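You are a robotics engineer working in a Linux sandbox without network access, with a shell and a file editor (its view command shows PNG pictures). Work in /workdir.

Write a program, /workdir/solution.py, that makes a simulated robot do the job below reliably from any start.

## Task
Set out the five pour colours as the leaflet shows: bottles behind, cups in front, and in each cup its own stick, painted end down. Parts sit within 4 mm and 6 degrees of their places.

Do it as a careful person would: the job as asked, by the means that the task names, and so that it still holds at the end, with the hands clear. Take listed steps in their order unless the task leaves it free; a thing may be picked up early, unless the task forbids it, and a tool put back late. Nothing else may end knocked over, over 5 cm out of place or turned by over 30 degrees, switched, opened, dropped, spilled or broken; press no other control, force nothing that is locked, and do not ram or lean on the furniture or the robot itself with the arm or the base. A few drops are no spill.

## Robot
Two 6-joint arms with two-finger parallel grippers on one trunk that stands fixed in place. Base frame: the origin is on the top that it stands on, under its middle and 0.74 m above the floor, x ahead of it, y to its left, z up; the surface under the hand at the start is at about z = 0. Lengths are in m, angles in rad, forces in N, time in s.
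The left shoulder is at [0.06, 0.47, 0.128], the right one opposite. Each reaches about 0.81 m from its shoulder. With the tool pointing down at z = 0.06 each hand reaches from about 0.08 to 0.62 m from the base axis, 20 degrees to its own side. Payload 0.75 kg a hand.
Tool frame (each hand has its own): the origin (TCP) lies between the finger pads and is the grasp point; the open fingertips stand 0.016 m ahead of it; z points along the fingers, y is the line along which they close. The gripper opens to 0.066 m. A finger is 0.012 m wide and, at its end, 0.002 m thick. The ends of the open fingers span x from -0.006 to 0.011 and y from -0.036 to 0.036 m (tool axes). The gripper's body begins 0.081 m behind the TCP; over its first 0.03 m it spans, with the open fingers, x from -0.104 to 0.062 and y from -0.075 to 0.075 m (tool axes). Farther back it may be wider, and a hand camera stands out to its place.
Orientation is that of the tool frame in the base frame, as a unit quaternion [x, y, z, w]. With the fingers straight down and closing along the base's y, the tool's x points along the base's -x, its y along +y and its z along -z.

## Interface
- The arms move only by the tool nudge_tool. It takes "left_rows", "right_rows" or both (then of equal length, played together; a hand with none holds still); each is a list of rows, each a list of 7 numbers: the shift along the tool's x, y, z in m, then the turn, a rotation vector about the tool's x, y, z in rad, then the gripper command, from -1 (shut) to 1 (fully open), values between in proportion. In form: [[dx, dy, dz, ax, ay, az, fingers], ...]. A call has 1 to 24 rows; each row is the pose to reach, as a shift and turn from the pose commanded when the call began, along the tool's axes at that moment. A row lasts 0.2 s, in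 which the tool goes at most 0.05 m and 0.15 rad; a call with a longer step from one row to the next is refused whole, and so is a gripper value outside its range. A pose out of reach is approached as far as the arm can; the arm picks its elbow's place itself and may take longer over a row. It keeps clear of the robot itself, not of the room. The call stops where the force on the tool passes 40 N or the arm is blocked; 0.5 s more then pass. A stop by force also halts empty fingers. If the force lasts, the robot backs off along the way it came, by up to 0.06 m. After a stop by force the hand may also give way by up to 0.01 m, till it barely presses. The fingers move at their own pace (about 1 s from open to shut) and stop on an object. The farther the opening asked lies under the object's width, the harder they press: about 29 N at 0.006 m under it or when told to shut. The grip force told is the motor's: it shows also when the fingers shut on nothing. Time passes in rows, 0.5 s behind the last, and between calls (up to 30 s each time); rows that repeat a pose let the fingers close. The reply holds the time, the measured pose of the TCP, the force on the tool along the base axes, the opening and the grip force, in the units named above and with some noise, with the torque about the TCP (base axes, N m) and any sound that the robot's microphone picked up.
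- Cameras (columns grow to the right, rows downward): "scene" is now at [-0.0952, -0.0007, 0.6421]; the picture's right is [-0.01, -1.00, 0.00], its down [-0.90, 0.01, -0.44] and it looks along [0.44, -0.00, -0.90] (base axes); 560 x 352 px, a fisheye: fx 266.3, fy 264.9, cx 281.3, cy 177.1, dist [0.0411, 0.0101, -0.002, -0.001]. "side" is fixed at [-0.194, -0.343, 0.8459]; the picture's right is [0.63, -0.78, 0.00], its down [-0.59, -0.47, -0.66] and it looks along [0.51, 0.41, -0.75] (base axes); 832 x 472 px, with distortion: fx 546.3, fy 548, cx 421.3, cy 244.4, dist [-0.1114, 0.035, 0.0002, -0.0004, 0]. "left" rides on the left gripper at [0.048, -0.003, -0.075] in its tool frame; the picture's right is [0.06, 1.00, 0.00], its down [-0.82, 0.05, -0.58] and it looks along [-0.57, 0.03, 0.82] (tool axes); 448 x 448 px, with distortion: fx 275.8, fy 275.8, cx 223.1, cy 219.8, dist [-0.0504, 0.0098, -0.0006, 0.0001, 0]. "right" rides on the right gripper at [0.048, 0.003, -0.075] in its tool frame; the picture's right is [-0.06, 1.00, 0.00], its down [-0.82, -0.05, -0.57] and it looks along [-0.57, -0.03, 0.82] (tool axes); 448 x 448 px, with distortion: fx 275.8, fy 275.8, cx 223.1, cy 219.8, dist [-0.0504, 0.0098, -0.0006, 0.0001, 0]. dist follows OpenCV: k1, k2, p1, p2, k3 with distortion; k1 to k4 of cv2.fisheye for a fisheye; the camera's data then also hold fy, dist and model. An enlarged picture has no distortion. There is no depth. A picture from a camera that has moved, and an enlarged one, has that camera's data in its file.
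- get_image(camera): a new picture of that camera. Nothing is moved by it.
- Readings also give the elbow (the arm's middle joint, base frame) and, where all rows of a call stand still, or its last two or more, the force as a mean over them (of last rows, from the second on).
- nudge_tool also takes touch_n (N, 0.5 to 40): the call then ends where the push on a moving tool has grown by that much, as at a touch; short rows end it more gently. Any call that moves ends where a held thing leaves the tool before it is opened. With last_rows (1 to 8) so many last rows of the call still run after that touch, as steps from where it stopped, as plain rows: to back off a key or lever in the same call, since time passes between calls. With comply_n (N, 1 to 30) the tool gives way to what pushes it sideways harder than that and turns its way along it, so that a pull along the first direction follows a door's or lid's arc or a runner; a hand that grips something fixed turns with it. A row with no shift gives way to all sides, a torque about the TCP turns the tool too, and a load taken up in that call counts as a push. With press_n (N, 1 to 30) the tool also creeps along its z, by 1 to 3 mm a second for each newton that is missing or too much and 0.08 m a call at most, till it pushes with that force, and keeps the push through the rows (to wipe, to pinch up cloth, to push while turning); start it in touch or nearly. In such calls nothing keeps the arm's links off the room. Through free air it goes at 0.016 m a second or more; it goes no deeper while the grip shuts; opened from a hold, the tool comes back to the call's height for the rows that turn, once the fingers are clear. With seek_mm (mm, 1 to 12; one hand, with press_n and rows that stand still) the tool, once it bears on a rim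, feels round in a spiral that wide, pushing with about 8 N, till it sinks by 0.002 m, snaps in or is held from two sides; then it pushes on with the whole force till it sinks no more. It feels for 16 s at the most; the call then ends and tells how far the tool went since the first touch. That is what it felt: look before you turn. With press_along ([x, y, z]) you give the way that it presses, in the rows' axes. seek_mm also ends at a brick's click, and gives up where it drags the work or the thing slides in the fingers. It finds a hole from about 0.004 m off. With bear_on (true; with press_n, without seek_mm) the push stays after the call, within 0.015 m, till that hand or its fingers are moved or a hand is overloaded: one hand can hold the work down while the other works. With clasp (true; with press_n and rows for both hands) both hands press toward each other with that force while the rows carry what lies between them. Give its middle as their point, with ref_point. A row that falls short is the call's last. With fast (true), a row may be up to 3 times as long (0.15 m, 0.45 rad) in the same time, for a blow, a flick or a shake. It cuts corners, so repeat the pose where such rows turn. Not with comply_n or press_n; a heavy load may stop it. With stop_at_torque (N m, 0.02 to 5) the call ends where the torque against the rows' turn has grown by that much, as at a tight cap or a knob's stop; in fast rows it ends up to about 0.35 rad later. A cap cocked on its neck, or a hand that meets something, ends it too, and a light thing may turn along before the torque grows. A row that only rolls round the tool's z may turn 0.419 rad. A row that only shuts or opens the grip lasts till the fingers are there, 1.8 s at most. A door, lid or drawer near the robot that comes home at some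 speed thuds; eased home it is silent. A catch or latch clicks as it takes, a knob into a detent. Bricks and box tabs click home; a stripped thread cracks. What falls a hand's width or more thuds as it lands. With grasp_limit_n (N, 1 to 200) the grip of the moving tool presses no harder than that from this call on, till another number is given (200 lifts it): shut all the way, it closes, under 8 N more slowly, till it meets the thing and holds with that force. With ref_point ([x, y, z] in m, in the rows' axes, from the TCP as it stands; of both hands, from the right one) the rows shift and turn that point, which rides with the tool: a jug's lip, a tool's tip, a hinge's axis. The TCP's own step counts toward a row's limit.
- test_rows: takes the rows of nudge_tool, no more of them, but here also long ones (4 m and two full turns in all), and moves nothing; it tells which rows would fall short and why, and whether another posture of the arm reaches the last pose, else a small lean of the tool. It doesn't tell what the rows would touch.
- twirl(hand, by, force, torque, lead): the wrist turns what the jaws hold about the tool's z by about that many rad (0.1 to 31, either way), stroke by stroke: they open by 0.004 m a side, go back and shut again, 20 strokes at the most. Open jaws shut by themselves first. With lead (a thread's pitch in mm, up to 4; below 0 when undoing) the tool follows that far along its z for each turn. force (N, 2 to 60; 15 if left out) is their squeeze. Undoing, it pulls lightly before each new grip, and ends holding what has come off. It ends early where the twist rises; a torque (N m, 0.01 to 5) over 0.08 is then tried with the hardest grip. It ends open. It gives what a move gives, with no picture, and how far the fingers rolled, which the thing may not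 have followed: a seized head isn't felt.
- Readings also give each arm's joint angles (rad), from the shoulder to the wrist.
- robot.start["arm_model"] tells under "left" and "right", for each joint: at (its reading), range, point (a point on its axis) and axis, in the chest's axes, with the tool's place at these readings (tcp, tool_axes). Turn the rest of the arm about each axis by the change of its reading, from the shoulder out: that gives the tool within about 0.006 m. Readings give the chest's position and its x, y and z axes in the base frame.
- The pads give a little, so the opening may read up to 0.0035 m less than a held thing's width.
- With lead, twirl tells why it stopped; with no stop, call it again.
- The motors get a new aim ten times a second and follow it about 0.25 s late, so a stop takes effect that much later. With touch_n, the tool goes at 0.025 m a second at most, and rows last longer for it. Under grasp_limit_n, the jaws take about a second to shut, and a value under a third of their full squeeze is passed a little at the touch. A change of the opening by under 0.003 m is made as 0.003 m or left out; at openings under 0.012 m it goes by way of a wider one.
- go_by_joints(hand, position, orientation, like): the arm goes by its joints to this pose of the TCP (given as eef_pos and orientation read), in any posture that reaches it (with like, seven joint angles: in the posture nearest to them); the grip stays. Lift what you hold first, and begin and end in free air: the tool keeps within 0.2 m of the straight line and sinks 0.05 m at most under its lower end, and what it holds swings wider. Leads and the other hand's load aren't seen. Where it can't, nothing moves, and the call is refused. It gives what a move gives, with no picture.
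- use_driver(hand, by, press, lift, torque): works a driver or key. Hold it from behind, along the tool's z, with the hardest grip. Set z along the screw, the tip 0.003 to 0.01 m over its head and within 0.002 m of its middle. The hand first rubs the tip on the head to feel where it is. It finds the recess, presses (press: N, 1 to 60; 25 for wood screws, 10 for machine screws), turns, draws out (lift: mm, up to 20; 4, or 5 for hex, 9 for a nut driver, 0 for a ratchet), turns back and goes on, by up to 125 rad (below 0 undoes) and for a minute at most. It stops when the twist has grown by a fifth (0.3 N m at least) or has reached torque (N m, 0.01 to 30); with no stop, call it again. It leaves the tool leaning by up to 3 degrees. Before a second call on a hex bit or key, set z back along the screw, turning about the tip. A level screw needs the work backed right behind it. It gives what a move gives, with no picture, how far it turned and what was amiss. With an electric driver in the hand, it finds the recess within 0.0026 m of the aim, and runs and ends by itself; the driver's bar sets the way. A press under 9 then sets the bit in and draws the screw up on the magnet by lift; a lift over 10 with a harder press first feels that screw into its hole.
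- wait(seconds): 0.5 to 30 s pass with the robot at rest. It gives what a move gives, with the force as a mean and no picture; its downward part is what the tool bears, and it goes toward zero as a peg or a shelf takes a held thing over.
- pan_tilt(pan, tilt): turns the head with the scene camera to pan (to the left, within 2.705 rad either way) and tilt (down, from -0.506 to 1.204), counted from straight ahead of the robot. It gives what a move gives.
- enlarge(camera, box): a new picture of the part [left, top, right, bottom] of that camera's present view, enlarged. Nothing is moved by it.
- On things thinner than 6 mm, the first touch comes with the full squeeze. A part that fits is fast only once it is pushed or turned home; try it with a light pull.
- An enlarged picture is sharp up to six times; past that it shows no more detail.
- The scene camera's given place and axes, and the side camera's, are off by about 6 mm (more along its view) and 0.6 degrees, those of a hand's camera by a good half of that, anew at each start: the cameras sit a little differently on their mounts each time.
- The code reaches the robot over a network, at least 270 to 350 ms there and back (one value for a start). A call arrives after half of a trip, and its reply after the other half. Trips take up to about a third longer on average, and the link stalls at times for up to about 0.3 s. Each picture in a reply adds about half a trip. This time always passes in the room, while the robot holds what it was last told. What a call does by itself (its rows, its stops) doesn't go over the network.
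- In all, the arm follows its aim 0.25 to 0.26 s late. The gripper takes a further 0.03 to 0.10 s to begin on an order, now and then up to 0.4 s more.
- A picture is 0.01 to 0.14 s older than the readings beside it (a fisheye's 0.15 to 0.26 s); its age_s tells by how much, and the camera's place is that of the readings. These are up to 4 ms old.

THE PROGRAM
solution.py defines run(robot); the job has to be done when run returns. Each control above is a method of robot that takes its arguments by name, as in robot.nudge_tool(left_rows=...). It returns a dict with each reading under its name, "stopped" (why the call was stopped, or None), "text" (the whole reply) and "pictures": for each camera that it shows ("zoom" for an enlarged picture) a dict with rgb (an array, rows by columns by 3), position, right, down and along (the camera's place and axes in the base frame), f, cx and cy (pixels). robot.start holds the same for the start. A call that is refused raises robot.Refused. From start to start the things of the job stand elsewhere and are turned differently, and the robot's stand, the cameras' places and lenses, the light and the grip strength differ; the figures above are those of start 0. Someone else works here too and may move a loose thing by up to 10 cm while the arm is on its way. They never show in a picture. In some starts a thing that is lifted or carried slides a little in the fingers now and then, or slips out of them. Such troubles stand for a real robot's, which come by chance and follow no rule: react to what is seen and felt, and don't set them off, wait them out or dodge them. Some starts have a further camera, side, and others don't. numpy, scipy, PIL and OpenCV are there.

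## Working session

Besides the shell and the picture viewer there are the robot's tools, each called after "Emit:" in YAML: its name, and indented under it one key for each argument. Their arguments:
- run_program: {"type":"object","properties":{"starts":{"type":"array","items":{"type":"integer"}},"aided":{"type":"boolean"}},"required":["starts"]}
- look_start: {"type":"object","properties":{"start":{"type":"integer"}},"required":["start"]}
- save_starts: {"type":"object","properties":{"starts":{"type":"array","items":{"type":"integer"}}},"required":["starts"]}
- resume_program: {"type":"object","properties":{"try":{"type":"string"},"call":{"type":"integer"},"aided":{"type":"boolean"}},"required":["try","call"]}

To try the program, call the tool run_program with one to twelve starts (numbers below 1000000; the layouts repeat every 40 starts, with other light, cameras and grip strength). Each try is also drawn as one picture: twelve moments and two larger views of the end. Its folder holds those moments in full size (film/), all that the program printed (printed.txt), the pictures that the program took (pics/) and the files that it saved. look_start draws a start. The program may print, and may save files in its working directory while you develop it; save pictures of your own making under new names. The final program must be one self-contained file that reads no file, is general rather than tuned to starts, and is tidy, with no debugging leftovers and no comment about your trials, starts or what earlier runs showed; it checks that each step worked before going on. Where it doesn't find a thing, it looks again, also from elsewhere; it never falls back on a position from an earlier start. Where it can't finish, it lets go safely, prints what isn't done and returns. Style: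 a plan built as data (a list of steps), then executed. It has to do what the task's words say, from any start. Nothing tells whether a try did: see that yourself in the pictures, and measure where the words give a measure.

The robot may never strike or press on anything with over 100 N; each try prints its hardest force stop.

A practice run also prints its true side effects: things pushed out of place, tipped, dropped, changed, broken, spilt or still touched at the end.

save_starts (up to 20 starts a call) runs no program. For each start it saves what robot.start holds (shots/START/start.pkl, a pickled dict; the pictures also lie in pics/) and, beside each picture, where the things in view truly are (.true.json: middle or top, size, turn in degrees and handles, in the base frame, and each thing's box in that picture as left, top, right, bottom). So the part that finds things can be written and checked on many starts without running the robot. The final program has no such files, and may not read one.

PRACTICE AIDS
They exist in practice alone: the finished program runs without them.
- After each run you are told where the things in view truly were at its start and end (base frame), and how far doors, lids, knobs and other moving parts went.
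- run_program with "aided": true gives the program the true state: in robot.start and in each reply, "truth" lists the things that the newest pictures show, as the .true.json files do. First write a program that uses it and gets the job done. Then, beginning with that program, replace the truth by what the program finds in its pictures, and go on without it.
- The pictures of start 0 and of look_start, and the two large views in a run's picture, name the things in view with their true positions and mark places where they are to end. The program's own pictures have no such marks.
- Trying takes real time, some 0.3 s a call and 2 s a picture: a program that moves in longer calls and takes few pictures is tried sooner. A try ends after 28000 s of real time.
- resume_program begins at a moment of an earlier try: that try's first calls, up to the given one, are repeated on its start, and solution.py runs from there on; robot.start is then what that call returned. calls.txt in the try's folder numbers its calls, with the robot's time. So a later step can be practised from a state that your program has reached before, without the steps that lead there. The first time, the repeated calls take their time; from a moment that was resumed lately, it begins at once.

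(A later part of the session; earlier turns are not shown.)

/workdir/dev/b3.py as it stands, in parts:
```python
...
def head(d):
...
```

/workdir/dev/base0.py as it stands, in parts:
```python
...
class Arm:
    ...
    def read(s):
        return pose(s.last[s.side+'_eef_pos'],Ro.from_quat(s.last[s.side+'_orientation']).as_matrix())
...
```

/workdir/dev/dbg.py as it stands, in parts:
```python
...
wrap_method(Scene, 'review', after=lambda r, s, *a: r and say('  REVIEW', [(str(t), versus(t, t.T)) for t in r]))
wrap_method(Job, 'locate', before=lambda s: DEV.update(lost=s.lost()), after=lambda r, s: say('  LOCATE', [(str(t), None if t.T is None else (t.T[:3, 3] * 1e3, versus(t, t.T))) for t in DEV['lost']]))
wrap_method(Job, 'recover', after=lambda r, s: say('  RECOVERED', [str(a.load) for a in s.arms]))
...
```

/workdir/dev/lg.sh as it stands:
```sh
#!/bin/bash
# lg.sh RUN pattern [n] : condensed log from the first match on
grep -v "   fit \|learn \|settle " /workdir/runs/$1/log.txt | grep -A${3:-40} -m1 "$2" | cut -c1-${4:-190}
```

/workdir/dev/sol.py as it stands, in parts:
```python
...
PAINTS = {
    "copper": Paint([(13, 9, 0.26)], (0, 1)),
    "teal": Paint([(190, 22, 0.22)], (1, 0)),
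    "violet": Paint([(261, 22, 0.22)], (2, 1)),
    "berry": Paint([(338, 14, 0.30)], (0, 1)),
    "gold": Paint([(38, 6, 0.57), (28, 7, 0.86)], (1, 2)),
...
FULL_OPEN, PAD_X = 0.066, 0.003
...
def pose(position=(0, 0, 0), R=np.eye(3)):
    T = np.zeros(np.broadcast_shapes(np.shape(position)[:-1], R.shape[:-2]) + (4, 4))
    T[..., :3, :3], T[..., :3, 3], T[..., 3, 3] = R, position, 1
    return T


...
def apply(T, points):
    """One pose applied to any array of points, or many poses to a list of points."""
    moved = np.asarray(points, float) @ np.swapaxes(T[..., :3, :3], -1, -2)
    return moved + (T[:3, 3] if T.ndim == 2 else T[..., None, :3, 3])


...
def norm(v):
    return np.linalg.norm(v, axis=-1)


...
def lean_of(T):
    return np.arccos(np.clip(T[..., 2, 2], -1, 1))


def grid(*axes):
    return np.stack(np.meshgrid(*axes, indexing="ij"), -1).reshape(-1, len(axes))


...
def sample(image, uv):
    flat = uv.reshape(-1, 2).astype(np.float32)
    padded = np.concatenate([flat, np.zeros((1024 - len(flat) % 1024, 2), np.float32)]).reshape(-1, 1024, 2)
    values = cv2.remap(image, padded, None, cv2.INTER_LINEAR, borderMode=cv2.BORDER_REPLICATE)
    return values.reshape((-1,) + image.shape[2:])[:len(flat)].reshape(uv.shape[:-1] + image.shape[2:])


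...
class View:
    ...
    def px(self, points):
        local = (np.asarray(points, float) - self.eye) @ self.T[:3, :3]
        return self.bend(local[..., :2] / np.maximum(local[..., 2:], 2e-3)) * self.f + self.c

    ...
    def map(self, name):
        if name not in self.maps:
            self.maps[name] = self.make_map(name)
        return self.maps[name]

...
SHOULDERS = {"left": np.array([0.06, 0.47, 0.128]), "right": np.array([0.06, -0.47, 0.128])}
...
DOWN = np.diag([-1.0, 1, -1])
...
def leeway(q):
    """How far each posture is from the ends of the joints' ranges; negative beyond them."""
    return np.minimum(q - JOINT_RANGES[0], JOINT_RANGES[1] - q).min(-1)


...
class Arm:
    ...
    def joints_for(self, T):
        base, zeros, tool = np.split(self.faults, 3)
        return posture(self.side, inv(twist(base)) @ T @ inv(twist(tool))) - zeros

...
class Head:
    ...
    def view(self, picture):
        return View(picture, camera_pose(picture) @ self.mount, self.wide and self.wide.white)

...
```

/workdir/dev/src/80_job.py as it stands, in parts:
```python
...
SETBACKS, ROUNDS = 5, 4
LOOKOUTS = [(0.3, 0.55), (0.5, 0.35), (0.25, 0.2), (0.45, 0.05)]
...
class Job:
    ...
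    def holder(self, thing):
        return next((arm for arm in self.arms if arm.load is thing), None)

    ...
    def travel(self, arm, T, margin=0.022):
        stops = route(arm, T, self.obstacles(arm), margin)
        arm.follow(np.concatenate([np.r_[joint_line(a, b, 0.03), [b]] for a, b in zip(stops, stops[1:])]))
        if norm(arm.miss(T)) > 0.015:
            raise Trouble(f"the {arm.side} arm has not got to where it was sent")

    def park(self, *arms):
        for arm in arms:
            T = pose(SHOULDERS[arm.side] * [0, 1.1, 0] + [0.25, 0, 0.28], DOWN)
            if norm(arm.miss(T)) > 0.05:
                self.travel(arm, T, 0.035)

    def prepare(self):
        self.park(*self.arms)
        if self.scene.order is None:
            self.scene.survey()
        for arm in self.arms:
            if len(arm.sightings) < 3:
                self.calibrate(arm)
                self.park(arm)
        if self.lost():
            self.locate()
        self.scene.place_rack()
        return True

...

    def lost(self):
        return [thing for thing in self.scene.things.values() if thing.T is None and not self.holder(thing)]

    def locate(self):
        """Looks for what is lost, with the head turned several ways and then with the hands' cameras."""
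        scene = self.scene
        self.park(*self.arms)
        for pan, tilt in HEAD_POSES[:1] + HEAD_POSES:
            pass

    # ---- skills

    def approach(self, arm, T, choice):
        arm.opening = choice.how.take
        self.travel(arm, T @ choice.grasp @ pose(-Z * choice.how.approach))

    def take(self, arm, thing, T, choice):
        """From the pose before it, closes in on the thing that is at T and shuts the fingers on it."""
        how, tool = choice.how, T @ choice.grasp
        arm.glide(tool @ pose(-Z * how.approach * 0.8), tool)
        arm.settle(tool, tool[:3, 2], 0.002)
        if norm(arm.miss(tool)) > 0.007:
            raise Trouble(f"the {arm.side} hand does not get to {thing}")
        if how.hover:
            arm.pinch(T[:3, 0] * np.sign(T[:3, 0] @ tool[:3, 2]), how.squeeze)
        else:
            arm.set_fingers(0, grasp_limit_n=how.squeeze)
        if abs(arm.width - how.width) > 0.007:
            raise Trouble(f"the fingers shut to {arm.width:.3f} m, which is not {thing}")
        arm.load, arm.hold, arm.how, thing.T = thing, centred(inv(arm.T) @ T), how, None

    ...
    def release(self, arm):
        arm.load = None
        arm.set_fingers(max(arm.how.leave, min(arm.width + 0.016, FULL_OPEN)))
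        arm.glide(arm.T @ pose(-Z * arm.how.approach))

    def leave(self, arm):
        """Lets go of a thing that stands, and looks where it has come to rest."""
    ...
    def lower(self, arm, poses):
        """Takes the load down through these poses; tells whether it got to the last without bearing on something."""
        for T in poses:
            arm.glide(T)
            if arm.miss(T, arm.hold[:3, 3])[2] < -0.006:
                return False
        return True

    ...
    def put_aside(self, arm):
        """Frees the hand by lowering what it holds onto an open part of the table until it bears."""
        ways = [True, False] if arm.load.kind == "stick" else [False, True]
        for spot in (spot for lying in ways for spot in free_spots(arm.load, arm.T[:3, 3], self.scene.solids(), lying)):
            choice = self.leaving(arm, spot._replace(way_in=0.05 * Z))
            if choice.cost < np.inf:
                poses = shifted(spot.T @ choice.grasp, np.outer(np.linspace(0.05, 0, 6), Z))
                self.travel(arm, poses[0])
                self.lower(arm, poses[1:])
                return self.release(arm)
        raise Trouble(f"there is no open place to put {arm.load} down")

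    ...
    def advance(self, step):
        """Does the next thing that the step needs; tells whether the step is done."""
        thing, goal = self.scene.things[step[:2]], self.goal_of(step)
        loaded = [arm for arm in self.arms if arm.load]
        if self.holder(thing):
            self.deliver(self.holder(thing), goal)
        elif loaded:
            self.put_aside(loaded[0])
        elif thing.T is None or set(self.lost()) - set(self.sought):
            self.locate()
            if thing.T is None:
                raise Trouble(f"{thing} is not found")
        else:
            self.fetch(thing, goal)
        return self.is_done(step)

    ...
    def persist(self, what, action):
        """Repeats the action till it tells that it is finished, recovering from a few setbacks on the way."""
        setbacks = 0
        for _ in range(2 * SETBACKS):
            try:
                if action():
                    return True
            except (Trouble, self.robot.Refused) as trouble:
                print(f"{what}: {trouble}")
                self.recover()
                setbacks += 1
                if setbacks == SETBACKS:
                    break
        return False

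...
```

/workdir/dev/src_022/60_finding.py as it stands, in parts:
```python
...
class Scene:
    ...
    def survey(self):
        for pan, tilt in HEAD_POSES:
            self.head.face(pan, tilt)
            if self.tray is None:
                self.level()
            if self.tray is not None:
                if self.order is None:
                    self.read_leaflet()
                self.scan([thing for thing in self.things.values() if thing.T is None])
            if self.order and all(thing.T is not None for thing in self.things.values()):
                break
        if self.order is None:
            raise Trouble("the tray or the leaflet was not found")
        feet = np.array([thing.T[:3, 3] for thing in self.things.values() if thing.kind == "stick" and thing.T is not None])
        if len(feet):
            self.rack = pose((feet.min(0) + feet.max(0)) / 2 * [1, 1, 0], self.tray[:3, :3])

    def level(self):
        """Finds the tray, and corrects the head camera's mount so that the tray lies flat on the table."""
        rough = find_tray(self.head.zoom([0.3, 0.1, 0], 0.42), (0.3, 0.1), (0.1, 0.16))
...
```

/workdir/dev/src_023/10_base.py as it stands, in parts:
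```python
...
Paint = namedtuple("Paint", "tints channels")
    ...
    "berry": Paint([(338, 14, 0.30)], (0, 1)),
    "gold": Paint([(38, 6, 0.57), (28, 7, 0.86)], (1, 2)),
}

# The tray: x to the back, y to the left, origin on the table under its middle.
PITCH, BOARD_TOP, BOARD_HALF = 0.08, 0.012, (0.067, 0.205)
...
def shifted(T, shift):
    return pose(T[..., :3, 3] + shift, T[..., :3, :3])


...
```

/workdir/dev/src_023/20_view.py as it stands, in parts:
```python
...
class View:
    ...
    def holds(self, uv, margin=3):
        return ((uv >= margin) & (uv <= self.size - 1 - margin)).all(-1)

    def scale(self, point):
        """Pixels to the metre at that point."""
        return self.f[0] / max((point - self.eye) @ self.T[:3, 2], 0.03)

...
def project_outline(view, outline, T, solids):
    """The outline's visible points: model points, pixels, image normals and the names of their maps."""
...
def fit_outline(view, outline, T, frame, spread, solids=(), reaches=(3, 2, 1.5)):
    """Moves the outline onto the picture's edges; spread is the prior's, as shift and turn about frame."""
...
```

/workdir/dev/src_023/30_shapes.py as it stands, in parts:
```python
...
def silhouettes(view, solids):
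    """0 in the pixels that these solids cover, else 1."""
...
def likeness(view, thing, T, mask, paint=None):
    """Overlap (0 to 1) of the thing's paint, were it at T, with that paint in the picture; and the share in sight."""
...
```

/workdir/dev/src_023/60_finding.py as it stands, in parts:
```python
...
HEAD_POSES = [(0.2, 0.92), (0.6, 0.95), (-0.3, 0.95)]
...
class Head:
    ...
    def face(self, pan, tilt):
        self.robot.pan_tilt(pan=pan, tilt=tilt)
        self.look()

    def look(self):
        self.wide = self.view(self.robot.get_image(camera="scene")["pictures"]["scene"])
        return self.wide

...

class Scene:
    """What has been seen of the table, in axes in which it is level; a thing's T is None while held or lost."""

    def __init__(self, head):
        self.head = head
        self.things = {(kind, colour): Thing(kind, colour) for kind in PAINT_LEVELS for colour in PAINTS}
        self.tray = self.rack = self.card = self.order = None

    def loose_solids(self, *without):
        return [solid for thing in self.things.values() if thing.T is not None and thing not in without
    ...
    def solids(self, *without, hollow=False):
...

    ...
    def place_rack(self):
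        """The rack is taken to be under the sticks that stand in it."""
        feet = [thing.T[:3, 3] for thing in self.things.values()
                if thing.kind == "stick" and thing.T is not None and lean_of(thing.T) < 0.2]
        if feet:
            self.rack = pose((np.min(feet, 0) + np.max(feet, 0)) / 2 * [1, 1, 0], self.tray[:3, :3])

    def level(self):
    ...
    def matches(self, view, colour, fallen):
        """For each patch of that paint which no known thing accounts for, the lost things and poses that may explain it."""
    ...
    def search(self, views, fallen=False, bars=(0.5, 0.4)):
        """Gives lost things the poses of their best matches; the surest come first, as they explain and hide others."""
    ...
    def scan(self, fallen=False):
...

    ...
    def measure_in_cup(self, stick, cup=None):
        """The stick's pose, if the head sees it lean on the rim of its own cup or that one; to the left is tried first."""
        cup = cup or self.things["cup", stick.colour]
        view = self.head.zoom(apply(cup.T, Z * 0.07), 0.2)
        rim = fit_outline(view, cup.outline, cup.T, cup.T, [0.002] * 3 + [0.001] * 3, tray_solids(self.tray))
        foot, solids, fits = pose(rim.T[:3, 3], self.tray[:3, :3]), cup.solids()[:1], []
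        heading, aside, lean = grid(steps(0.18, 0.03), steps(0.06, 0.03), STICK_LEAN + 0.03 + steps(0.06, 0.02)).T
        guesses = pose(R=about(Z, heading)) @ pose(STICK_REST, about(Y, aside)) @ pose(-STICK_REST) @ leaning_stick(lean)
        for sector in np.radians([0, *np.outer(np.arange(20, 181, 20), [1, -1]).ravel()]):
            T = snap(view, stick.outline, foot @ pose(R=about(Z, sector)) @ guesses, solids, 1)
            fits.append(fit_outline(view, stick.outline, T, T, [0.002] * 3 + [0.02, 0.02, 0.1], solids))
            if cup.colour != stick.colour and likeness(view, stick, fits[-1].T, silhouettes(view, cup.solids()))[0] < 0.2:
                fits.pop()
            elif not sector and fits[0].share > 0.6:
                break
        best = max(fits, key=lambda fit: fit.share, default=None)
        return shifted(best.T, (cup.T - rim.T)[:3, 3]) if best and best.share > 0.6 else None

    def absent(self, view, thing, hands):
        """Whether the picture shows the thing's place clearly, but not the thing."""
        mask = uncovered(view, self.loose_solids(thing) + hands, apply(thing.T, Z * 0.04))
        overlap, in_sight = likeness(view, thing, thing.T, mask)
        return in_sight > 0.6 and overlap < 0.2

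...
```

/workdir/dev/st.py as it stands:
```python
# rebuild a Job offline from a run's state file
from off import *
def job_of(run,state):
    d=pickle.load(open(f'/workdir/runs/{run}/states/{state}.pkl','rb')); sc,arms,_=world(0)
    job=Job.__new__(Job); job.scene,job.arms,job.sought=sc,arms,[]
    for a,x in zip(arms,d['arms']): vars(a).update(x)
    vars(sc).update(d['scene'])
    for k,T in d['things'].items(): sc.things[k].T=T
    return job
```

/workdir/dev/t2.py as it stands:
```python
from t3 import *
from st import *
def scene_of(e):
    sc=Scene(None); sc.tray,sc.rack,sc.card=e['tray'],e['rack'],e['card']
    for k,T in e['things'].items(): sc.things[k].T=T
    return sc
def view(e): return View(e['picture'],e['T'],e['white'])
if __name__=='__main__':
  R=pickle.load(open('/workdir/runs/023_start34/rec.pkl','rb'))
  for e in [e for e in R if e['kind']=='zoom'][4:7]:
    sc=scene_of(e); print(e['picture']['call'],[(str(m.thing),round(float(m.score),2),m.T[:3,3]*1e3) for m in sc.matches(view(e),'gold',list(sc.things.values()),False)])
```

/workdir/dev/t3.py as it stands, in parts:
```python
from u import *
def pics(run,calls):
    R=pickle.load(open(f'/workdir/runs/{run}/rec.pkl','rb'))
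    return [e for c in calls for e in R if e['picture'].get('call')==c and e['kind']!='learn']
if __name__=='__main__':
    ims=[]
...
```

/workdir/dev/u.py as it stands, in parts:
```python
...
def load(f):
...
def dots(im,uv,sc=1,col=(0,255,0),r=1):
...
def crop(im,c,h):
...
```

```bash
cd /workdir/dev; python3 - <<'E'
def sub(f,a,b):
    s=open(f).read(); assert s.count(a)==1,(f,a,s.count(a)); open(f,'w').write(s.replace(a,b))
f='src/80_job.py'
sub(f,'''    def lost(self):
        return [thing for thing in self.scene.things.values() if thing.T is None and not self.holder(thing)]

''','')
sub(f,'''        """Looks for what is lost, with the head turned several ways and then with the hands' cameras."""
        scene = self.scene
        self.park(*self.arms)
        for pan, tilt in HEAD_POSES[:1] + HEAD_POSES:
            pass
''','''        """Looks for what is lost, with the head turned several ways and then with the hands' cameras."""
        scene = self.scene
        self.park(*self.arms)
        for pan, tilt in HEAD_POSES:
            if scene.lost():
                self.head.face(pan, tilt)
                scene.scan(fallen=True)
                scene.search_cups()
        self.head.face(*HEAD_POSES[0])
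        self.sought = scene.lost()
        for arm in self.arms:
            for x, y in LOOKOUTS:
                T = pose([x, y * np.sign(SHOULDERS[arm.side][1]), 0.27], DOWN)
                if scene.lost() and leeway(arm.joints_for(T)) > 0.05:
                    arm.opening = FULL_OPEN
                    self.travel(arm, T, 0.04)
                    scene.search([arm.look()], fallen=True)
            self.park(arm)
''')
sub(f,'''        if self.lost():
            self.locate()
        self.scene.place_rack()''','''        if self.scene.lost():
            self.locate()
        self.scene.place_rack()''')
sub(f,'set(self.lost()) - set(self.sought)','set(self.scene.lost()) - set(self.sought)')
sub(f,'''                self.lower(arm, poses[1:])
                return self.release(arm)''','''                self.lower(arm, poses[1:])
                return self.leave(arm)''')
sub(f,'for _ in range(2 * SETBACKS):','for _ in range(4 * SETBACKS):')
sub(f,'''        if abs(arm.width - how.width) > 0.007:''','''        if arm.empty or abs(arm.width - how.width) > 0.007:''')
f='src/60_finding.py'
sub(f,'''    def absent(self, view''','''    def search_cups(self):
        for stick, colour in itertools.product(self.lost(), PAINTS):
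            cup = self.things["cup", colour]
            if stick.kind == "stick" and stick.T is None and cup.T is not None and lean_of(cup.T) < 0.2:
                stick.T = self.measure_in_cup(stick, cup)

    def absent(self, view''')
E
sed -i 's/DEV.update(lost=s.lost())/DEV.update(lost=s.scene.lost())/' dbg.py; python3 build.py; cat > ic4.py <<'E'
# features of in-cup fits: true and false
from t2 import *
import sol
class H:
    def zoom(s,*a): return s.v
_f=sol.fit_outline; F=[]
def f(*a,**k):
    r=_f(*a,**k); F.append(r); return r
sol.fit_outline=f
out=[]
for d in sorted(glob.glob('/workdir/runs/02[23]_*')):
    R={e['picture'].get('call'):e for e in pickle.load(open(f'{d}/rec.pkl','rb')) if e['kind']=='zoom'}; n=0
    for l in open(f'{d}/log.txt'):
        if 'INCUP' not in l: continue
        w=l.split(); call=int(l.split('/')[0]); c=w[3]; e=R[call]; t=e['truth'].get(('stick',c)); cup=e['things']['cup',c]
        if w[5]=='the' and w[6]!=c or cup is None: continue
        there=norm((apply(e['C'],t['centre'])-cup[:3,3])[:2])<.022 and t['tilt']<45
        n+=not there
        if not there and n>14: continue
        out.append((d[-11:],call,c,there,{k:e[k] for k in ('picture','T','white','tray','things','rack','card')}))
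pickle.dump(out,open('ic4.pkl','wb')); print(len(out),sum(o[3] for o in out))
E
python3 ic4.py
```

```text
318 218
```

```bash
cd /workdir/dev; cat > ic5.py <<'E'
from t2 import *
import sol
class H:
    def zoom(s,*a): return s.v
D=pickle.load(open('ic4.pkl','rb')); rows=[]; ims=[]
for d,call,c,there,e in D:
    sc=scene_of(e); sc.head=H(); v=sc.head.v=view(e); T=sc.measure_in_cup(sc.things['stick',c])
    if T is None: rows.append((there,None)); print(d,call,c,there,None) if there else 0; continue
    pts=grid([0],[-.003,0,.003],np.linspace(.078,.106,10)); uv=v.px(apply(T,pts)); hsv=sample(v.map('hsv'),uv)
    rows.append((there,np.r_[np.median(hsv,0),hsv.std(0)],d,call,c))
pickle.dump(rows,open('ic5.pkl','wb'))
np.set_printoptions(precision=2)
for th in (True,False):
    A=np.array([r[1] for r in rows if r[0]==th and r[1] is not None]); print(th,len(A),sum(r[0]==th for r in rows)); print(np.percentile(A,[0,2,10,50,90,98,100],axis=0))
E
time python3 ic5.py
```

```text
True 218 218
[[34.87  0.37  1.06  0.19  0.01  0.01]
 [35.02  0.38  1.07  0.21  0.01  0.01]
 [35.36  0.38  1.09  0.28  0.01  0.02]
 [36.16  0.41  1.17  0.46  0.02  0.02]
 [37.    0.44  1.22  0.72  0.02  0.03]
 [37.25  0.45  1.23  0.87  0.02  0.04]
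 [37.49  0.45  1.24  1.21  0.02  0.06]]
False 97 100
[[ 14.11   0.05   0.25   0.14   0.01   0.  ]
 [ 14.42   0.23   0.26   0.26   0.01   0.01]
 [ 15.37   0.6    0.27   0.36   0.01   0.01]
 [191.27   0.77   0.47   0.65   0.02   0.02]
 [255.54   0.88   0.68   1.29   0.08   0.09]
 [337.88   0.89   0.99  56.74   0.17   0.14]
 [338.25   0.95   1.18  61.79   0.26   0.24]]
real	0m37.608s
user	0m37.620s
sys	0m0.259s
```

```bash
cd /workdir/dev; python3 - <<'E'
def sub(f,a,b):
    s=open(f).read(); assert s.count(a)==1,(f,a,s.count(a)); open(f,'w').write(s.replace(a,b))
f='src/60_finding.py'
sub(f,'''            fits.append(fit_outline(view, stick.outline, T, T, [0.002] * 3 + [0.02, 0.02, 0.1], solids))
            if cup.colour != stick.colour and likeness(view, stick, fits[-1].T, silhouettes(view, cup.solids()))[0] < 0.2:
                fits.pop()
            elif not sector and fits[0].share > 0.6:
                break
        best = max(fits, key=lambda fit: fit.share, default=None)
        return shifted(best.T, (cup.T - rim.T)[:3, 3]) if best and best.share > 0.6 else None
''','''            fit = fit_outline(view, stick.outline, T, T, [0.002] * 3 + [0.02, 0.02, 0.1], solids)
            painted = cup.colour == stick.colour or likeness(view, stick, fit.T, silhouettes(view, solids))[0] > 0.2
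            if fit.share > 0.6 and painted and shows_wood(view, fit.T):
                fits.append(fit)
                if not sector:
                    break
        return shifted(max(fits, key=lambda fit: fit.share).T, (cup.T - rim.T)[:3, 3]) if fits else None
''')
sub(f,'''class Scene:
''','''def shows_wood(view, T):
    """Whether the picture shows bare wood where a stick at T would have its unpainted end."""
    points = apply(T, grid([0], [-0.003, 0, 0.003], np.linspace(0.078, 0.106, 10)))
    hue, saturation, value = sample(view.map("hsv"), view.px(points)).T
    return ((abs(hue - WOOD_HUE) < 8) & (abs(saturation - 0.4) < 0.16) & (value > 0.7)).mean() > 0.7


class Scene:
''')
sub(f,'''        feet = [thing.T[:3, 3] for thing in self.things.values()
                if thing.kind == "stick" and thing.T is not None and lean_of(thing.T) < 0.2]
        if feet:
            self.rack = pose((np.min(feet, 0) + np.max(feet, 0)) / 2 * [1, 1, 0], self.tray[:3, :3])
''','''        feet = np.array([thing.T[:3, 3] for thing in self.things.values()
                         if thing.kind == "stick" and thing.T is not None and lean_of(thing.T) < 0.2])
        if len(feet):
            row = feet[norm((feet - feet[cdist(feet, feet).sum(1).argmin()]) / [0.02, 0.14, 1]) < 1]
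            self.rack = pose((row.min(0) + row.max(0)) / 2 * [1, 1, 0], self.tray[:3, :3])
''')
sub('src/10_base.py','''    "gold": Paint([(38, 6, 0.57), (28, 7, 0.86)], (1, 2)),
}
''','''    "gold": Paint([(38, 6, 0.57), (28, 7, 0.86)], (1, 2)),
}
WOOD_HUE = 36
''')
E
python3 build.py; time python3 ic5.py
```

```text
True 218 218
[[34.87  0.37  1.06  0.19  0.01  0.01]
 [35.02  0.38  1.07  0.21  0.01  0.01]
 [35.36  0.38  1.09  0.28  0.01  0.02]
 [36.16  0.41  1.17  0.46  0.02  0.02]
 [37.    0.44  1.22  0.72  0.02  0.03]
 [37.25  0.45  1.23  0.87  0.02  0.04]
 [37.49  0.45  1.24  1.21  0.02  0.06]]
False 0 100Traceback (most recent call last):
  File "/workdir/dev/ic5.py", line 14, in <module>
    A=np.array([r[1] for r in rows if r[0]==th and r[1] is not None]); print(th,len(A),sum(r[0]==th for r in rows)); print(np.percentile(A,[0,2,10,50,90,98,100],axis=0))
                                                                                                                           ~~~~~~~~~~~~~^^^^^^^^^^^^^^^^^^^^^^^^^^^^^^^^
    return _quantile_unchecked(
        a, q, axis, out, overwrite_input, method, keepdims, weights)
    return _ureduce(a,
                    func=_quantile_ureduce_func,
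    ...<5 lines>...
                    overwrite_input=overwrite_input,
                    method=method)
    r = func(a, **kwargs)
    result = _quantile(arr,
                       quantiles=q,
    ...<2 lines>...
                       out=out,
                       weights=wgt)
    slices_having_nans = np.isnan(arr[-1, ...])
                                  ~~~^^^^^^^^^
IndexError: index -1 is out of bounds for axis 0 with size 0

real	0m41.656s
user	0m41.688s
sys	0m0.259s
```

```bash
cd /workdir/dev; cat > fa.py <<'E'
# offline test of finding fallen things: fa.py run...
from t2 import *
H=dict(bottle=.052,cup=.035,stick=.057)
def fallen(e):
    for k,t in e['truth'].items():
        if isinstance(k,tuple) and t['tilt']>6 and not(k[0]=='stick' and 15<t['tilt']<35) and t['centre'][2]<.09: yield k,t
ims=[]
for run in sys.argv[1:]:
    R=pickle.load(open(f'/workdir/runs/{run}/rec.pkl','rb')); seen=set(); first={k:R[0]['truth'] for k in [0]}[0]
    for e in R:
        if e['kind']!='zoom' or e['C'] is None: continue
        held=[a['load'] for a in e['arms']]
        if any(held): continue
        for k,t in fallen(e):
            if t['call']!=e['picture'].get('call'): continue
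            v=view(e); c=apply(e['C'],t['centre']); key=(k,tuple(np.round(t['centre'],2)),round(v.scale(c)/2,-2))
            if key in seen or not v.holds(v.px(c),40): continue
            seen.add(key); sc=scene_of(e); th=sc.things[k]; th.T=None; t0=time.time()
            for kk,o in sc.things.items():
                if o.T is not None and kk in e['truth'] and norm(apply(o.T,Z*H[kk[0]])-apply(e['C'],e['truth'][kk]['centre']))>.015: o.T=None
            m=sorted(sc.matches(v,k[1],True),key=lambda m:-m.score)
            im=bgr(v); own=[x for x in m if x.thing is th]
            if own:
                T=own[0].T; dots(im,project_outline(v,th.outline,T,[])[1])
                print(run[-7:],t['call'],*k,'sc %.1f'%(v.scale(c)/1e3),[(x.thing.kind[0],round(float(x.score),2)) for x in m[:3]],'err',(apply(T,Z*H[k[0]])-c)*1e3,'lean %.0f/%d'%(np.degrees(lean_of(T)),t['tilt']),'%.1fs'%(time.time()-t0),flush=True)
            else: print(run[-7:],t['call'],k,'NONE',c*1e3,t['tilt'])
            h=int(v.scale(c)*.085); im=cv2.resize(crop(im,v.px(c),h),(250,250)); cv2.putText(im,'%s %d'%(run[-7:],t['call']),(2,14),0,.5,(0,255,255)); ims.append(im)
ims+=[0*ims[0]]*(-len(ims)%6); cv2.imwrite(os.environ.get('O','m.png'),np.concatenate([np.concatenate(ims[i:i+6],1) for i in range(0,len(ims),6)][:6]))
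E
(O=m.png python3 fa.py 023_start30 023_start31 023_start32 023_start33 > s1.txt 2>&1 &  O=m2.png python3 fa.py 023_start34 023_start35 023_start36 023_start37 020_start24 > s2.txt 2>&1; wait); cat s1.txt s2.txt
```

```text
start30 123 bottle teal sc 0.7 [('b', 0.55), ('b', 0.49), ('b', 0.43)] err [-2.4  0.4  1.9] lean 89/90 2.9s
start30 560 stick copper sc 1.8 [('s', 0.45), ('s', 0.45), ('s', 0.39)] err [-59.4  14.5  75.6] lean 43/90 3.4s
start30 584 stick copper sc 1.0 [('s', 0.42), ('s', 0.41), ('s', 0.4)] err [-91.5  30.2 124.6] lean 45/90 3.3s
start30 629 stick copper sc 1.1 [('s', 0.46), ('s', 0.42), ('s', 0.4)] err [-82.4 -15.5 120.1] lean 40/90 3.4s
start31 124 bottle teal sc 0.7 [('b', 0.66), ('b', 0.66), ('b', 0.65)] err [-0.2  0.5 -0.4] lean 90/90 2.6s
start31 349 cup teal sc 0.8 [('c', 0.57), ('c', 0.57), ('c', 0.56)] err [-0.4 -1.5  0.3] lean 83/84 2.2s
start31 351 stick violet sc 0.7 [('s', 0.69), ('s', 0.54), ('s', 0.53)] err [-1.5  0.8 -0.7] lean 7/7 1.0s
start31 543 stick violet sc 1.9 [('s', 0.69), ('s', 0.61), ('s', 0.55)] err [-0.9  0.4 -1. ] lean 7/7 1.0s
start31 631 stick copper sc 1.8 [('s', 0.57), ('s', 0.5), ('s', 0.5)] err [-89.1   5.2 121.3] lean 115/90 1.3s
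start31 655 stick copper sc 1.0 [('s', 0.52), ('s', 0.52), ('s', 0.51)] err [-89.2  -0.6 121. ] lean 65/90 1.3s
start31 655 ('stick', 'gold') NONE [267.  -31.2  32. ] 75
start31 657 ('stick', 'gold') NONE [267.  -31.2  32. ] 75
start31 764 stick violet sc 2.0 [('s', 0.7), ('s', 0.55), ('s', 0.55)] err [-0.6  0.3 -0.5] lean 7/7 1.0s
start31 818 stick violet sc 1.1 [('s', 0.73), ('s', 0.64), ('s', 0.64)] err [-0.5  0.2 -0.5] lean 7/7 1.9s
start31 820 stick copper sc 1.9 [('s', 0.49), ('s', 0.49), ('s', 0.49)] err [-72.2  -0.7  98.3] lean 60/90 1.3s
start31 849 stick violet sc 1.1 [('s', 0.71), ('s', 0.64), ('s', 0.61)] err [-0.6  0.4 -0.4] lean 7/7 1.0s
start31 874 stick copper sc 1.2 [('s', 0.52), ('s', 0.52), ('s', 0.51)] err [ 6.1  0.5 -6.1] lean 90/90 1.2s
start31 874 ('stick', 'gold') NONE [267.  -31.2  32. ] 75
start32 257 cup berry sc 0.8 [('c', 0.61), ('c', 0.6), ('c', 0.6)] err [ 3.2  2.  -0.4] lean 83/84 1.2s
start32 571 stick violet sc 1.1 [('s', 0.69), ('s', 0.58), ('s', 0.57)] err [ 0.5 -0.4 -0.8] lean 91/90 1.0s
start33 185 bottle gold sc 0.9 [('b', 0.38), ('b', 0.28), ('b', 0.26)] err [ 2.9 -6.1 10.7] lean 25/17 1.5s
start33 186 bottle gold sc 0.8 [('b', 0.43), ('b', 0.39), ('b', 0.35)] err [-2.3  0.6  5.8] lean 19/17 1.7s
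start33 695 cup violet sc 0.9 [('c', 0.48), ('c', 0.46), ('c', 0.42)] err [ 3.3  1.3 -3.6] lean 54/51 2.7s
start33 945 stick teal sc 1.1 [('s', 0.38), ('s', 0.36), ('s', 0.35)] err [-94.7  -1.8 121. ] lean 53/82 1.3s
start33 1145 stick teal sc 1.0 [('s', 0.39), ('s', 0.36), ('s', 0.33)] err [ 0.4  2.8 -8. ] lean 90/82 1.3s
start33 1147 stick teal sc 1.9 [('s', 0.38), ('s', 0.34), ('s', 0.32)] err [ 0.4  2.6 -7.7] lean 90/82 1.4s
start34 264 cup gold sc 0.7 [('c', 0.47), ('c', 0.41), ('c', 0.4)] err [2.7 2.8 0.1] lean 83/84 1.1s
start34 557 stick violet sc 1.7 [('s', 0.67), ('s', 0.62), ('s', 0.61)] err [-0.1  0.4  0. ] lean 90/90 2.1s
start34 620 stick violet sc 1.0 [('s', 0.68), ('s', 0.61), ('s', 0.6)] err [ 0.1  0.8 -0. ] lean 90/90 2.1s
start35 331 cup teal sc 0.8 [('c', 0.52), ('c', 0.47), ('c', 0.46)] err [ 2.3 -2.6  1.1] lean 83/84 1.1s
start35 588 stick berry sc 1.1 [('s', 0.72), ('s', 0.71), ('s', 0.71)] err [ 2.4  1.2 -0.8] lean 90/90 1.1s
start35 621 stick berry sc 2.0 [('s', 0.64), ('s', 0.63), ('s', 0.63)] err [0.9 0.9 0.4] lean 90/90 1.2s
start35 699 stick berry sc 1.4 [('s', 0.71), ('s', 0.7), ('s', 0.67)] err [ 0.5 -0.1  0.1] lean 92/90 1.0s
start35 715 stick berry sc 2.2 [('s', 0.68), ('s', 0.62), ('s', 0.53)] err [ 0.4 -0.2 -0.3] lean 91/90 1.0s
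start36 510 stick copper sc 1.9 [('s', 0.6), ('s', 0.6), ('s', 0.53)] err [-10.2   3.8  14. ] lean 104/90 1.2s
start36 537 stick copper sc 1.1 [('s', 0.56), ('s', 0.56), ('s', 0.52)] err [-10.    4.5  12.5] lean 100/90 1.1s
start36 674 stick copper sc 0.8 [('s', 0.57), ('s', 0.56), ('s', 0.52)] err [-9.9  5.1 12.7] lean 101/90 1.1s
start36 675 stick copper sc 0.7 [('s', 0.59), ('s', 0.59), ('s', 0.59)] err [-1.6 46.5 -2.8] lean 87/90 1.1s
start36 679 stick copper sc 1.9 [('s', 0.61), ('s', 0.61), ('s', 0.56)] err [-10.2   3.7  14.3] lean 104/90 1.1s
start37 110 bottle berry sc 1.0 [('b', 0.67), ('b', 0.67), ('b', 0.67)] err [-0.3  1.3  0.6] lean 90/90 2.6s
start37 111 bottle berry sc 0.8 [('b', 0.72), ('b', 0.72), ('b', 0.68)] err [-0.3  1.4  2.7] lean 90/90 2.4s
start37 487 stick gold sc 1.1 [('s', 0.71), ('s', 0.69), ('s', 0.63)] err [ 1.2  0.  -1.3] lean 90/90 1.0s
start37 780 stick gold sc 1.9 [('s', 0.71), ('s', 0.69), ('s', 0.69)] err [0.4 0.6 0.3] lean 91/90 1.0s
start24 83 bottle violet sc 0.9 [('b', 0.71), ('b', 0.68), ('b', 0.67)] err [1.2 0.7 0.3] lean 90/90 2.5s
start24 346 bottle violet sc 0.9 [('b', 0.7), ('b', 0.68), ('b', 0.68)] err [1.1 0.6 1.2] lean 90/90 2.7s
start24 408 bottle violet sc 0.9 [('b', 0.69), ('b', 0.68), ('b', 0.68)] err [0.1 1.1 2. ] lean 89/90 2.8s
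start24 571 bottle violet sc 1.3 [('b', 0.69), ('b', 0.68), ('b', 0.68)] err [ 1.3  0.3 -0.9] lean 91/90 2.5s
start24 630 stick berry sc 1.3 [('s', 0.76), ('s', 0.72), ('s', 0.59)] err [-0.   1.1  2.3] lean 91/90 1.9s
start24 631 stick berry sc 1.2 [('s', 0.76), ('s', 0.74), ('s', 0.73)] err [0.4 0.9 1. ] lean 91/90 1.1s
start24 635 stick berry sc 1.0 [('s', 0.77), ('s', 0.73), ('s', 0.62)] err [ 1.1  0.5 -0.5] lean 90/90 2.1s
start24 636 stick berry sc 0.8 [('s', 0.77), ('s', 0.77), ('s', 0.61)] err [ 1.2  0.6 -0.7] lean 90/90 2.2s
start24 709 stick berry sc 2.1 [('s', 0.7), ('s', 0.62), ('s', 0.59)] err [0.8 0.5 0.1] lean 90/90 1.2s
```

View /workdir/dev/m.png

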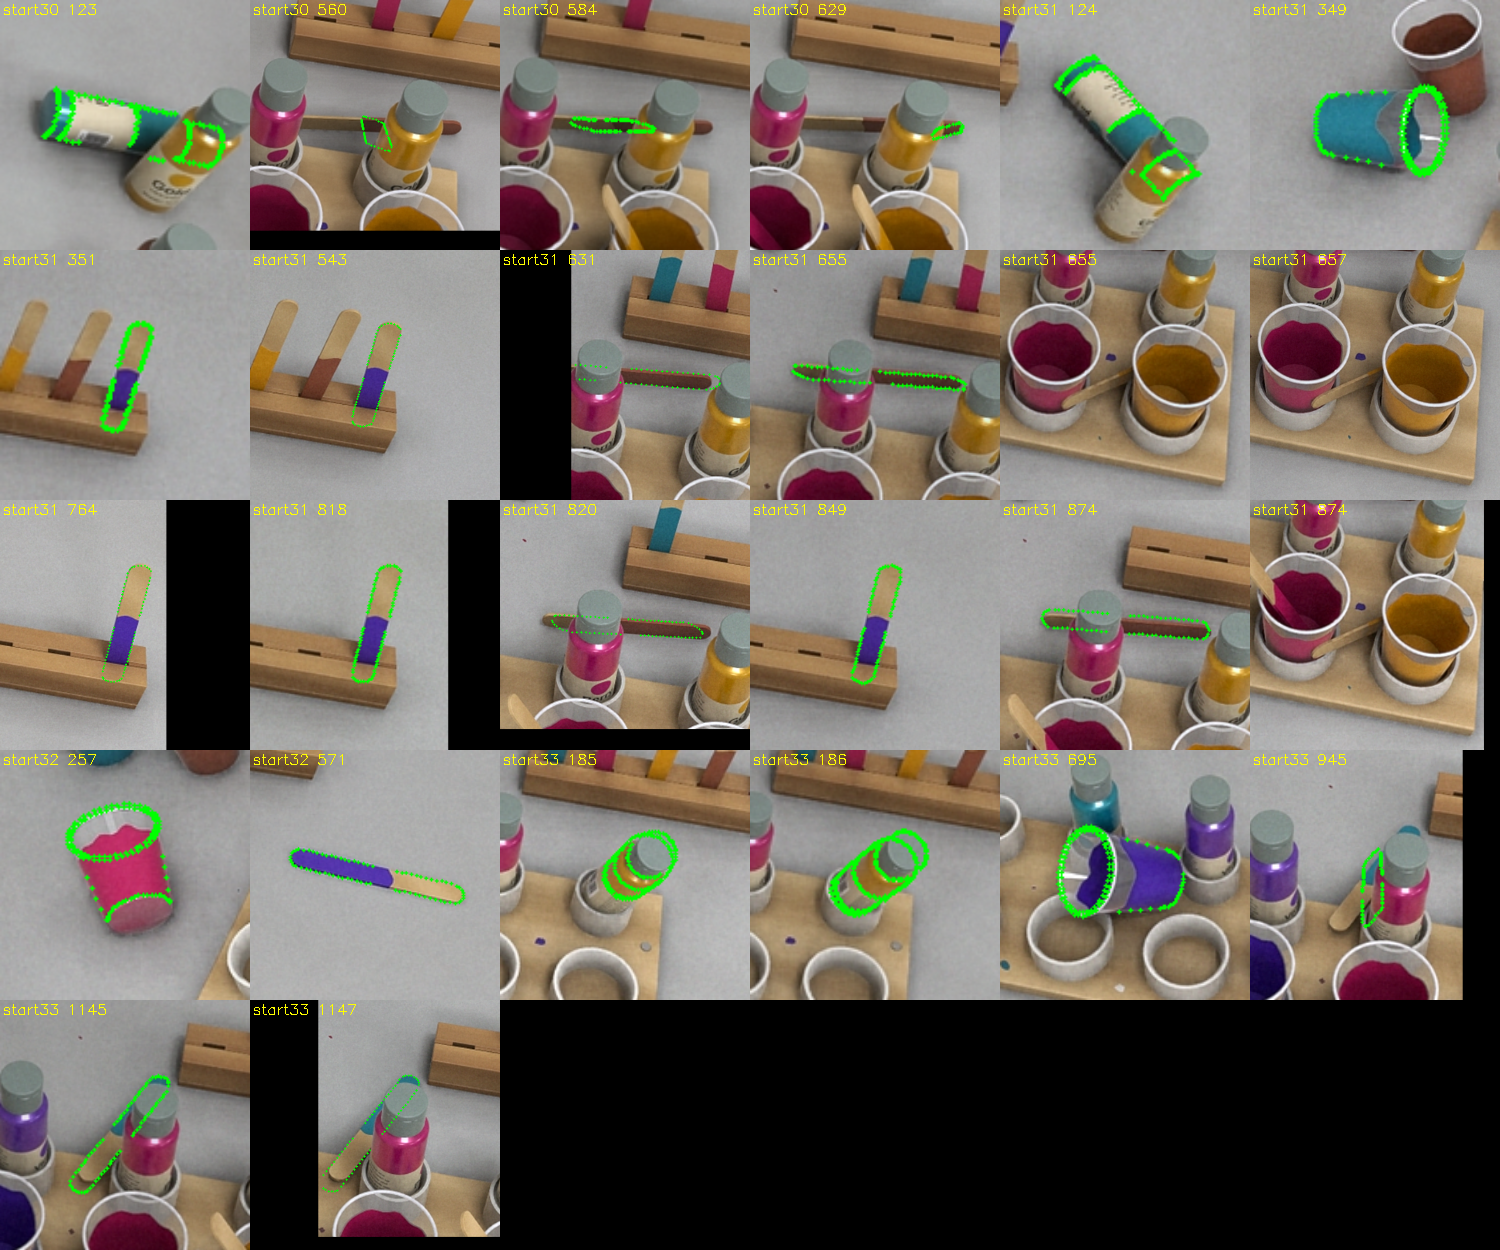

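```bash
cd /workdir/dev; ./lg.sh 023_start31 "STEP Step(kind='stick', colour='gold'" 44
```

```text
626/1320s STEP Step(kind='stick', colour='gold', column=4) real 1041
627/1320s    INCUP the copper stick the copper cup [20.8  0.8  5. ] err [-149.3  252.8   58.3] tilt 33.9/90 -160.0
629/1322s   LOCATE [('the copper stick', (array([276.2, 261.6,  17.9]), 'err [-149.3  252.8   58.3] tilt 33.9/90'))]
631/1322s  PICK right the gold stick tilt 30 cost 2.8 [448.2 -90.9   5.2] err [ 0.1  0.3 -0.8] tilt 2.6/3
633/1331s    travel right [ 446.3 -122.4  152.7] miss [ 0.1 -0.3 -0.7  6.8  1.6 -4.5]
635/1335s       glide r [-1.9  1.  -0.4  2.6  3.3 -1. ] F [-4.7 -5.1  0.6] w 25.2
636/1336s    fingers right 0.9 33.5 [-4.1 -3.7  0.4]
637/1339s       glide r [-1.  -0.4  0.4  3.2  1.1 -5.1] F [ 0.6  0.7 -4.4] w 0.9
638/1339s    hold True [  0.8  -1.3   1.2 -20.5   2.  -16.6]
638/1339s  PLACE right the gold stick [252.2 -69.9  17.9]
641/1351s    travel right [252.5  -8.7 197.7] miss [ 0.7 -0.3  0.2  0.1 -2.3 -3.5]
643/1351s    hold None [ 0.  0.  0.  0.  0. -0.]
644/1354s       glide r [ 1.  -1.2  0.4 -1.8 -6.3 -3.6] F [ 2.7 16.7  2.7] w 1.0
646/1354s    hold None [ 0.  0.  0.  0.  0. -0.]
648/1359s       glide r [-0.8  0.2 -0.3  1.3 -1.1 -0. ] F [ 2.9 14.9  1.5] w 1.0
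649/1361s       glide r [-0.3 -0.6 -1.8 -4.  -1.7 -5.5] F [ 2.4 11.3  0.8] w 1.0
650/1363s    fingers right 30.1 0.0 [ 2.8 12.3 -1.4]
651/1366s       glide r [ 0.6 -1.2  0.3 -1.7 -3.6 -1.1] F [ -2.  -13.4  -2.9] w 30.1
654/1377s    travel right [ 250.8 -516.4  280.4] miss [-0.8 -0.6 -0.4  0.5 -3.   5.4]
655/1377s    INCUP the gold stick None [18.8  9.6  5.9] err [-26.7 -22.6  31.7] tilt 33.2/75 134.0
657/1377s TROUBLE the gold stick is not where it was
662/1386s   RECOVERED ['None', 'None']
667/1386s    INCUP the gold stick the gold cup [14.2 -1.3  4.1] err [-29.2 -28.4  31.5] tilt 30.3/75 134.0
669/1391s   LOCATE [('the gold stick', (array([266.5, -59.8,  14.3]), 'err [-29.2 -28.4  31.5] tilt 30.3/75'))]
670/1391s  PICK left the gold stick tilt 30 cost 3.6 [266.5 -59.8  14.3] err [-29.2 -28.4  31.5] tilt 30.3/75
673/1403s    travel left [187.1 -35.3 139. ] miss [ 1.2  1.1  0.9  5.4 -3.8 -3. ]
675/1406s       glide l [-0.6  0.5  1.3 -1.1 -5.3 -0.8] F [-1.1  7.2  1.5] w 26.0
676/1408s    fingers left 0.2 0.1 [-1.2  5.2  0. ]
677/1412s       glide l [ 0.8 -0.1  0.7  0.2 -2.8  4.1] F [ 0.1 -1.5 -4.6] w 0.2
678/1412s    hold None [ 0.  0.  0. -0. -0. -0.]
678/1412s  PLACE left the gold stick [252.2 -69.9  17.9]
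680/1420s    travel left [253.9 -10.5 190.6] miss [ -0.   -1.9   5.6  -9.6  -9.6 -11.6]
682/1420s    hold False [ 0.  0.  0. -0. -0. -0.]
683/1423s       glide l [ 0.6  0.8  1.7 -2.2 -3.6 -9.2] F [-0.7  0.5  2.7] w 0.2
685/1423s    hold False [ 0.  0.  0. -0. -0. -0.]
686/1427s       glide l [ 0.1 -0.1  1.9  2.3 -5.1 -1.7] F [0.4 1.8 2.2] w 0.2
687/1429s       glide l [ 0.7  0.2  0.9 -2.  -6.2 -8.4] F [ 0.7 -0.5  3.4] w 0.2
688/1431s    fingers left 30.1 0.0 [0.  1.4 1.7]
689/1434s       glide l [-0.1  1.6 -0.1  1.9 -7.1 -0.5] F [ 2.4 -8.1 -1.6] w 30.1
692/1444s    travel left [250.7 516.8 279.9] miss [-0.7  0.2  0.1  2.   1.   1.6]
693/1444s    INCUP the gold stick None [12.7  9.8  5. ] err [-29.2 -26.   32.6] tilt 30.0/75 134.0
694/1444s  PICK right the gold stick tilt 30 cost 5.0 [265.  -48.7  15.2] err [-29.2 -26.   32.6] tilt 30.0/75
696/1454s    travel right [205.3 -93.8 145.1] miss [-0.7 -0.2 -0.2  3.9 -0.1 -0.8]
698/1458s       glide r [-0.3 -0.2  0.2  1.8  4.  -1. ] F [-2.4 -5.1  0.1] w 26.2
699/1459s    fingers right 0.5 0.1 [-1.6 -2.2 -0.1]
```

```bash
cd /workdir/dev; python3 t3.py 480 023_start31:638,642,643,645,646,655; python3 - <<'E'
from t2 import *
for e in pics('023_start31',[638,642,643,645,646]):
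    t=e['truth']['stick','gold']
    if e['kind']=='zoom': a=e['arms'][1]; T=a['T']@a['hold']
    else: T=e['tool']@e['hold']
    print(e['picture']['call'],t['call'],t['tilt'],t['yaw'],'mine',apply(T,Z*.057)*1e3,np.degrees(lean_of(T)),'true',apply(e['C'],t['centre'])*1e3)
E
cat /workdir/runs/023_start31/printed.txt | head -20
```

```text
638 638 2 -89.0 mine [450.2 -93.1 106.8] 2.475990788560066 true [450.5 -92.6 108. ]
642 642 35 -170.0 mine [251.9 -32.6 153.9] 26.007796409494574 true [267.  -29.2 158. ]
643 643 35 -170.0 mine [251.9 -32.6 153.9] 26.007796409494574 true [267.  -29.2 158. ]
645 645 35 -170.0 mine [251.3 -31.6 143.7] 25.8989417991267 true [267.  -29.2 148. ]
646 646 35 -170.0 mine [251.3 -31.6 143.7] 25.8989417991267 true [267.  -29.2 148. ]
teal bottle: the right arm stopped: the held thing left the tool (induced)
teal cup: the violet stick is not where it was
teal cup: the violet stick is not where it was
teal cup: the left arm stopped: the held thing left the tool (induced)
copper stick: the right arm stopped: the held thing left the tool (induced)
copper stick: the copper stick is not where it was
copper stick: the copper stick is not seen in the hand
copper stick: the copper stick is not where it was
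gold stick: the gold stick is not where it was
berry stick: the right arm stopped: stopped in row 9 (right hand): the force on the tool passed its limit at 42 N (the readings are from after the stop); the commanded pose is now the measured one
berry stick: the right arm stopped: stopped in row 8 (right hand): the force on the tool passed its limit at 44 N (the readings are from after the stop); the commanded pose is now the measured one
berry stick: the right arm stopped: stopped in row 8 (right hand): the force on the tool passed its limit at 48 N (the readings are from after the stop); the commanded pose is now the measured one
violet stick: the violet stick is not where it was
copper stick: the copper stick is not where it was
copper stick: the violet stick is not where it was
copper stick: the copper stick is not where it was
gold stick: the gold stick is not where it was
violet stick: the violet stick is not where it was
copper stick: the copper stick is not where it was
copper stick: the copper stick is not where it was
```

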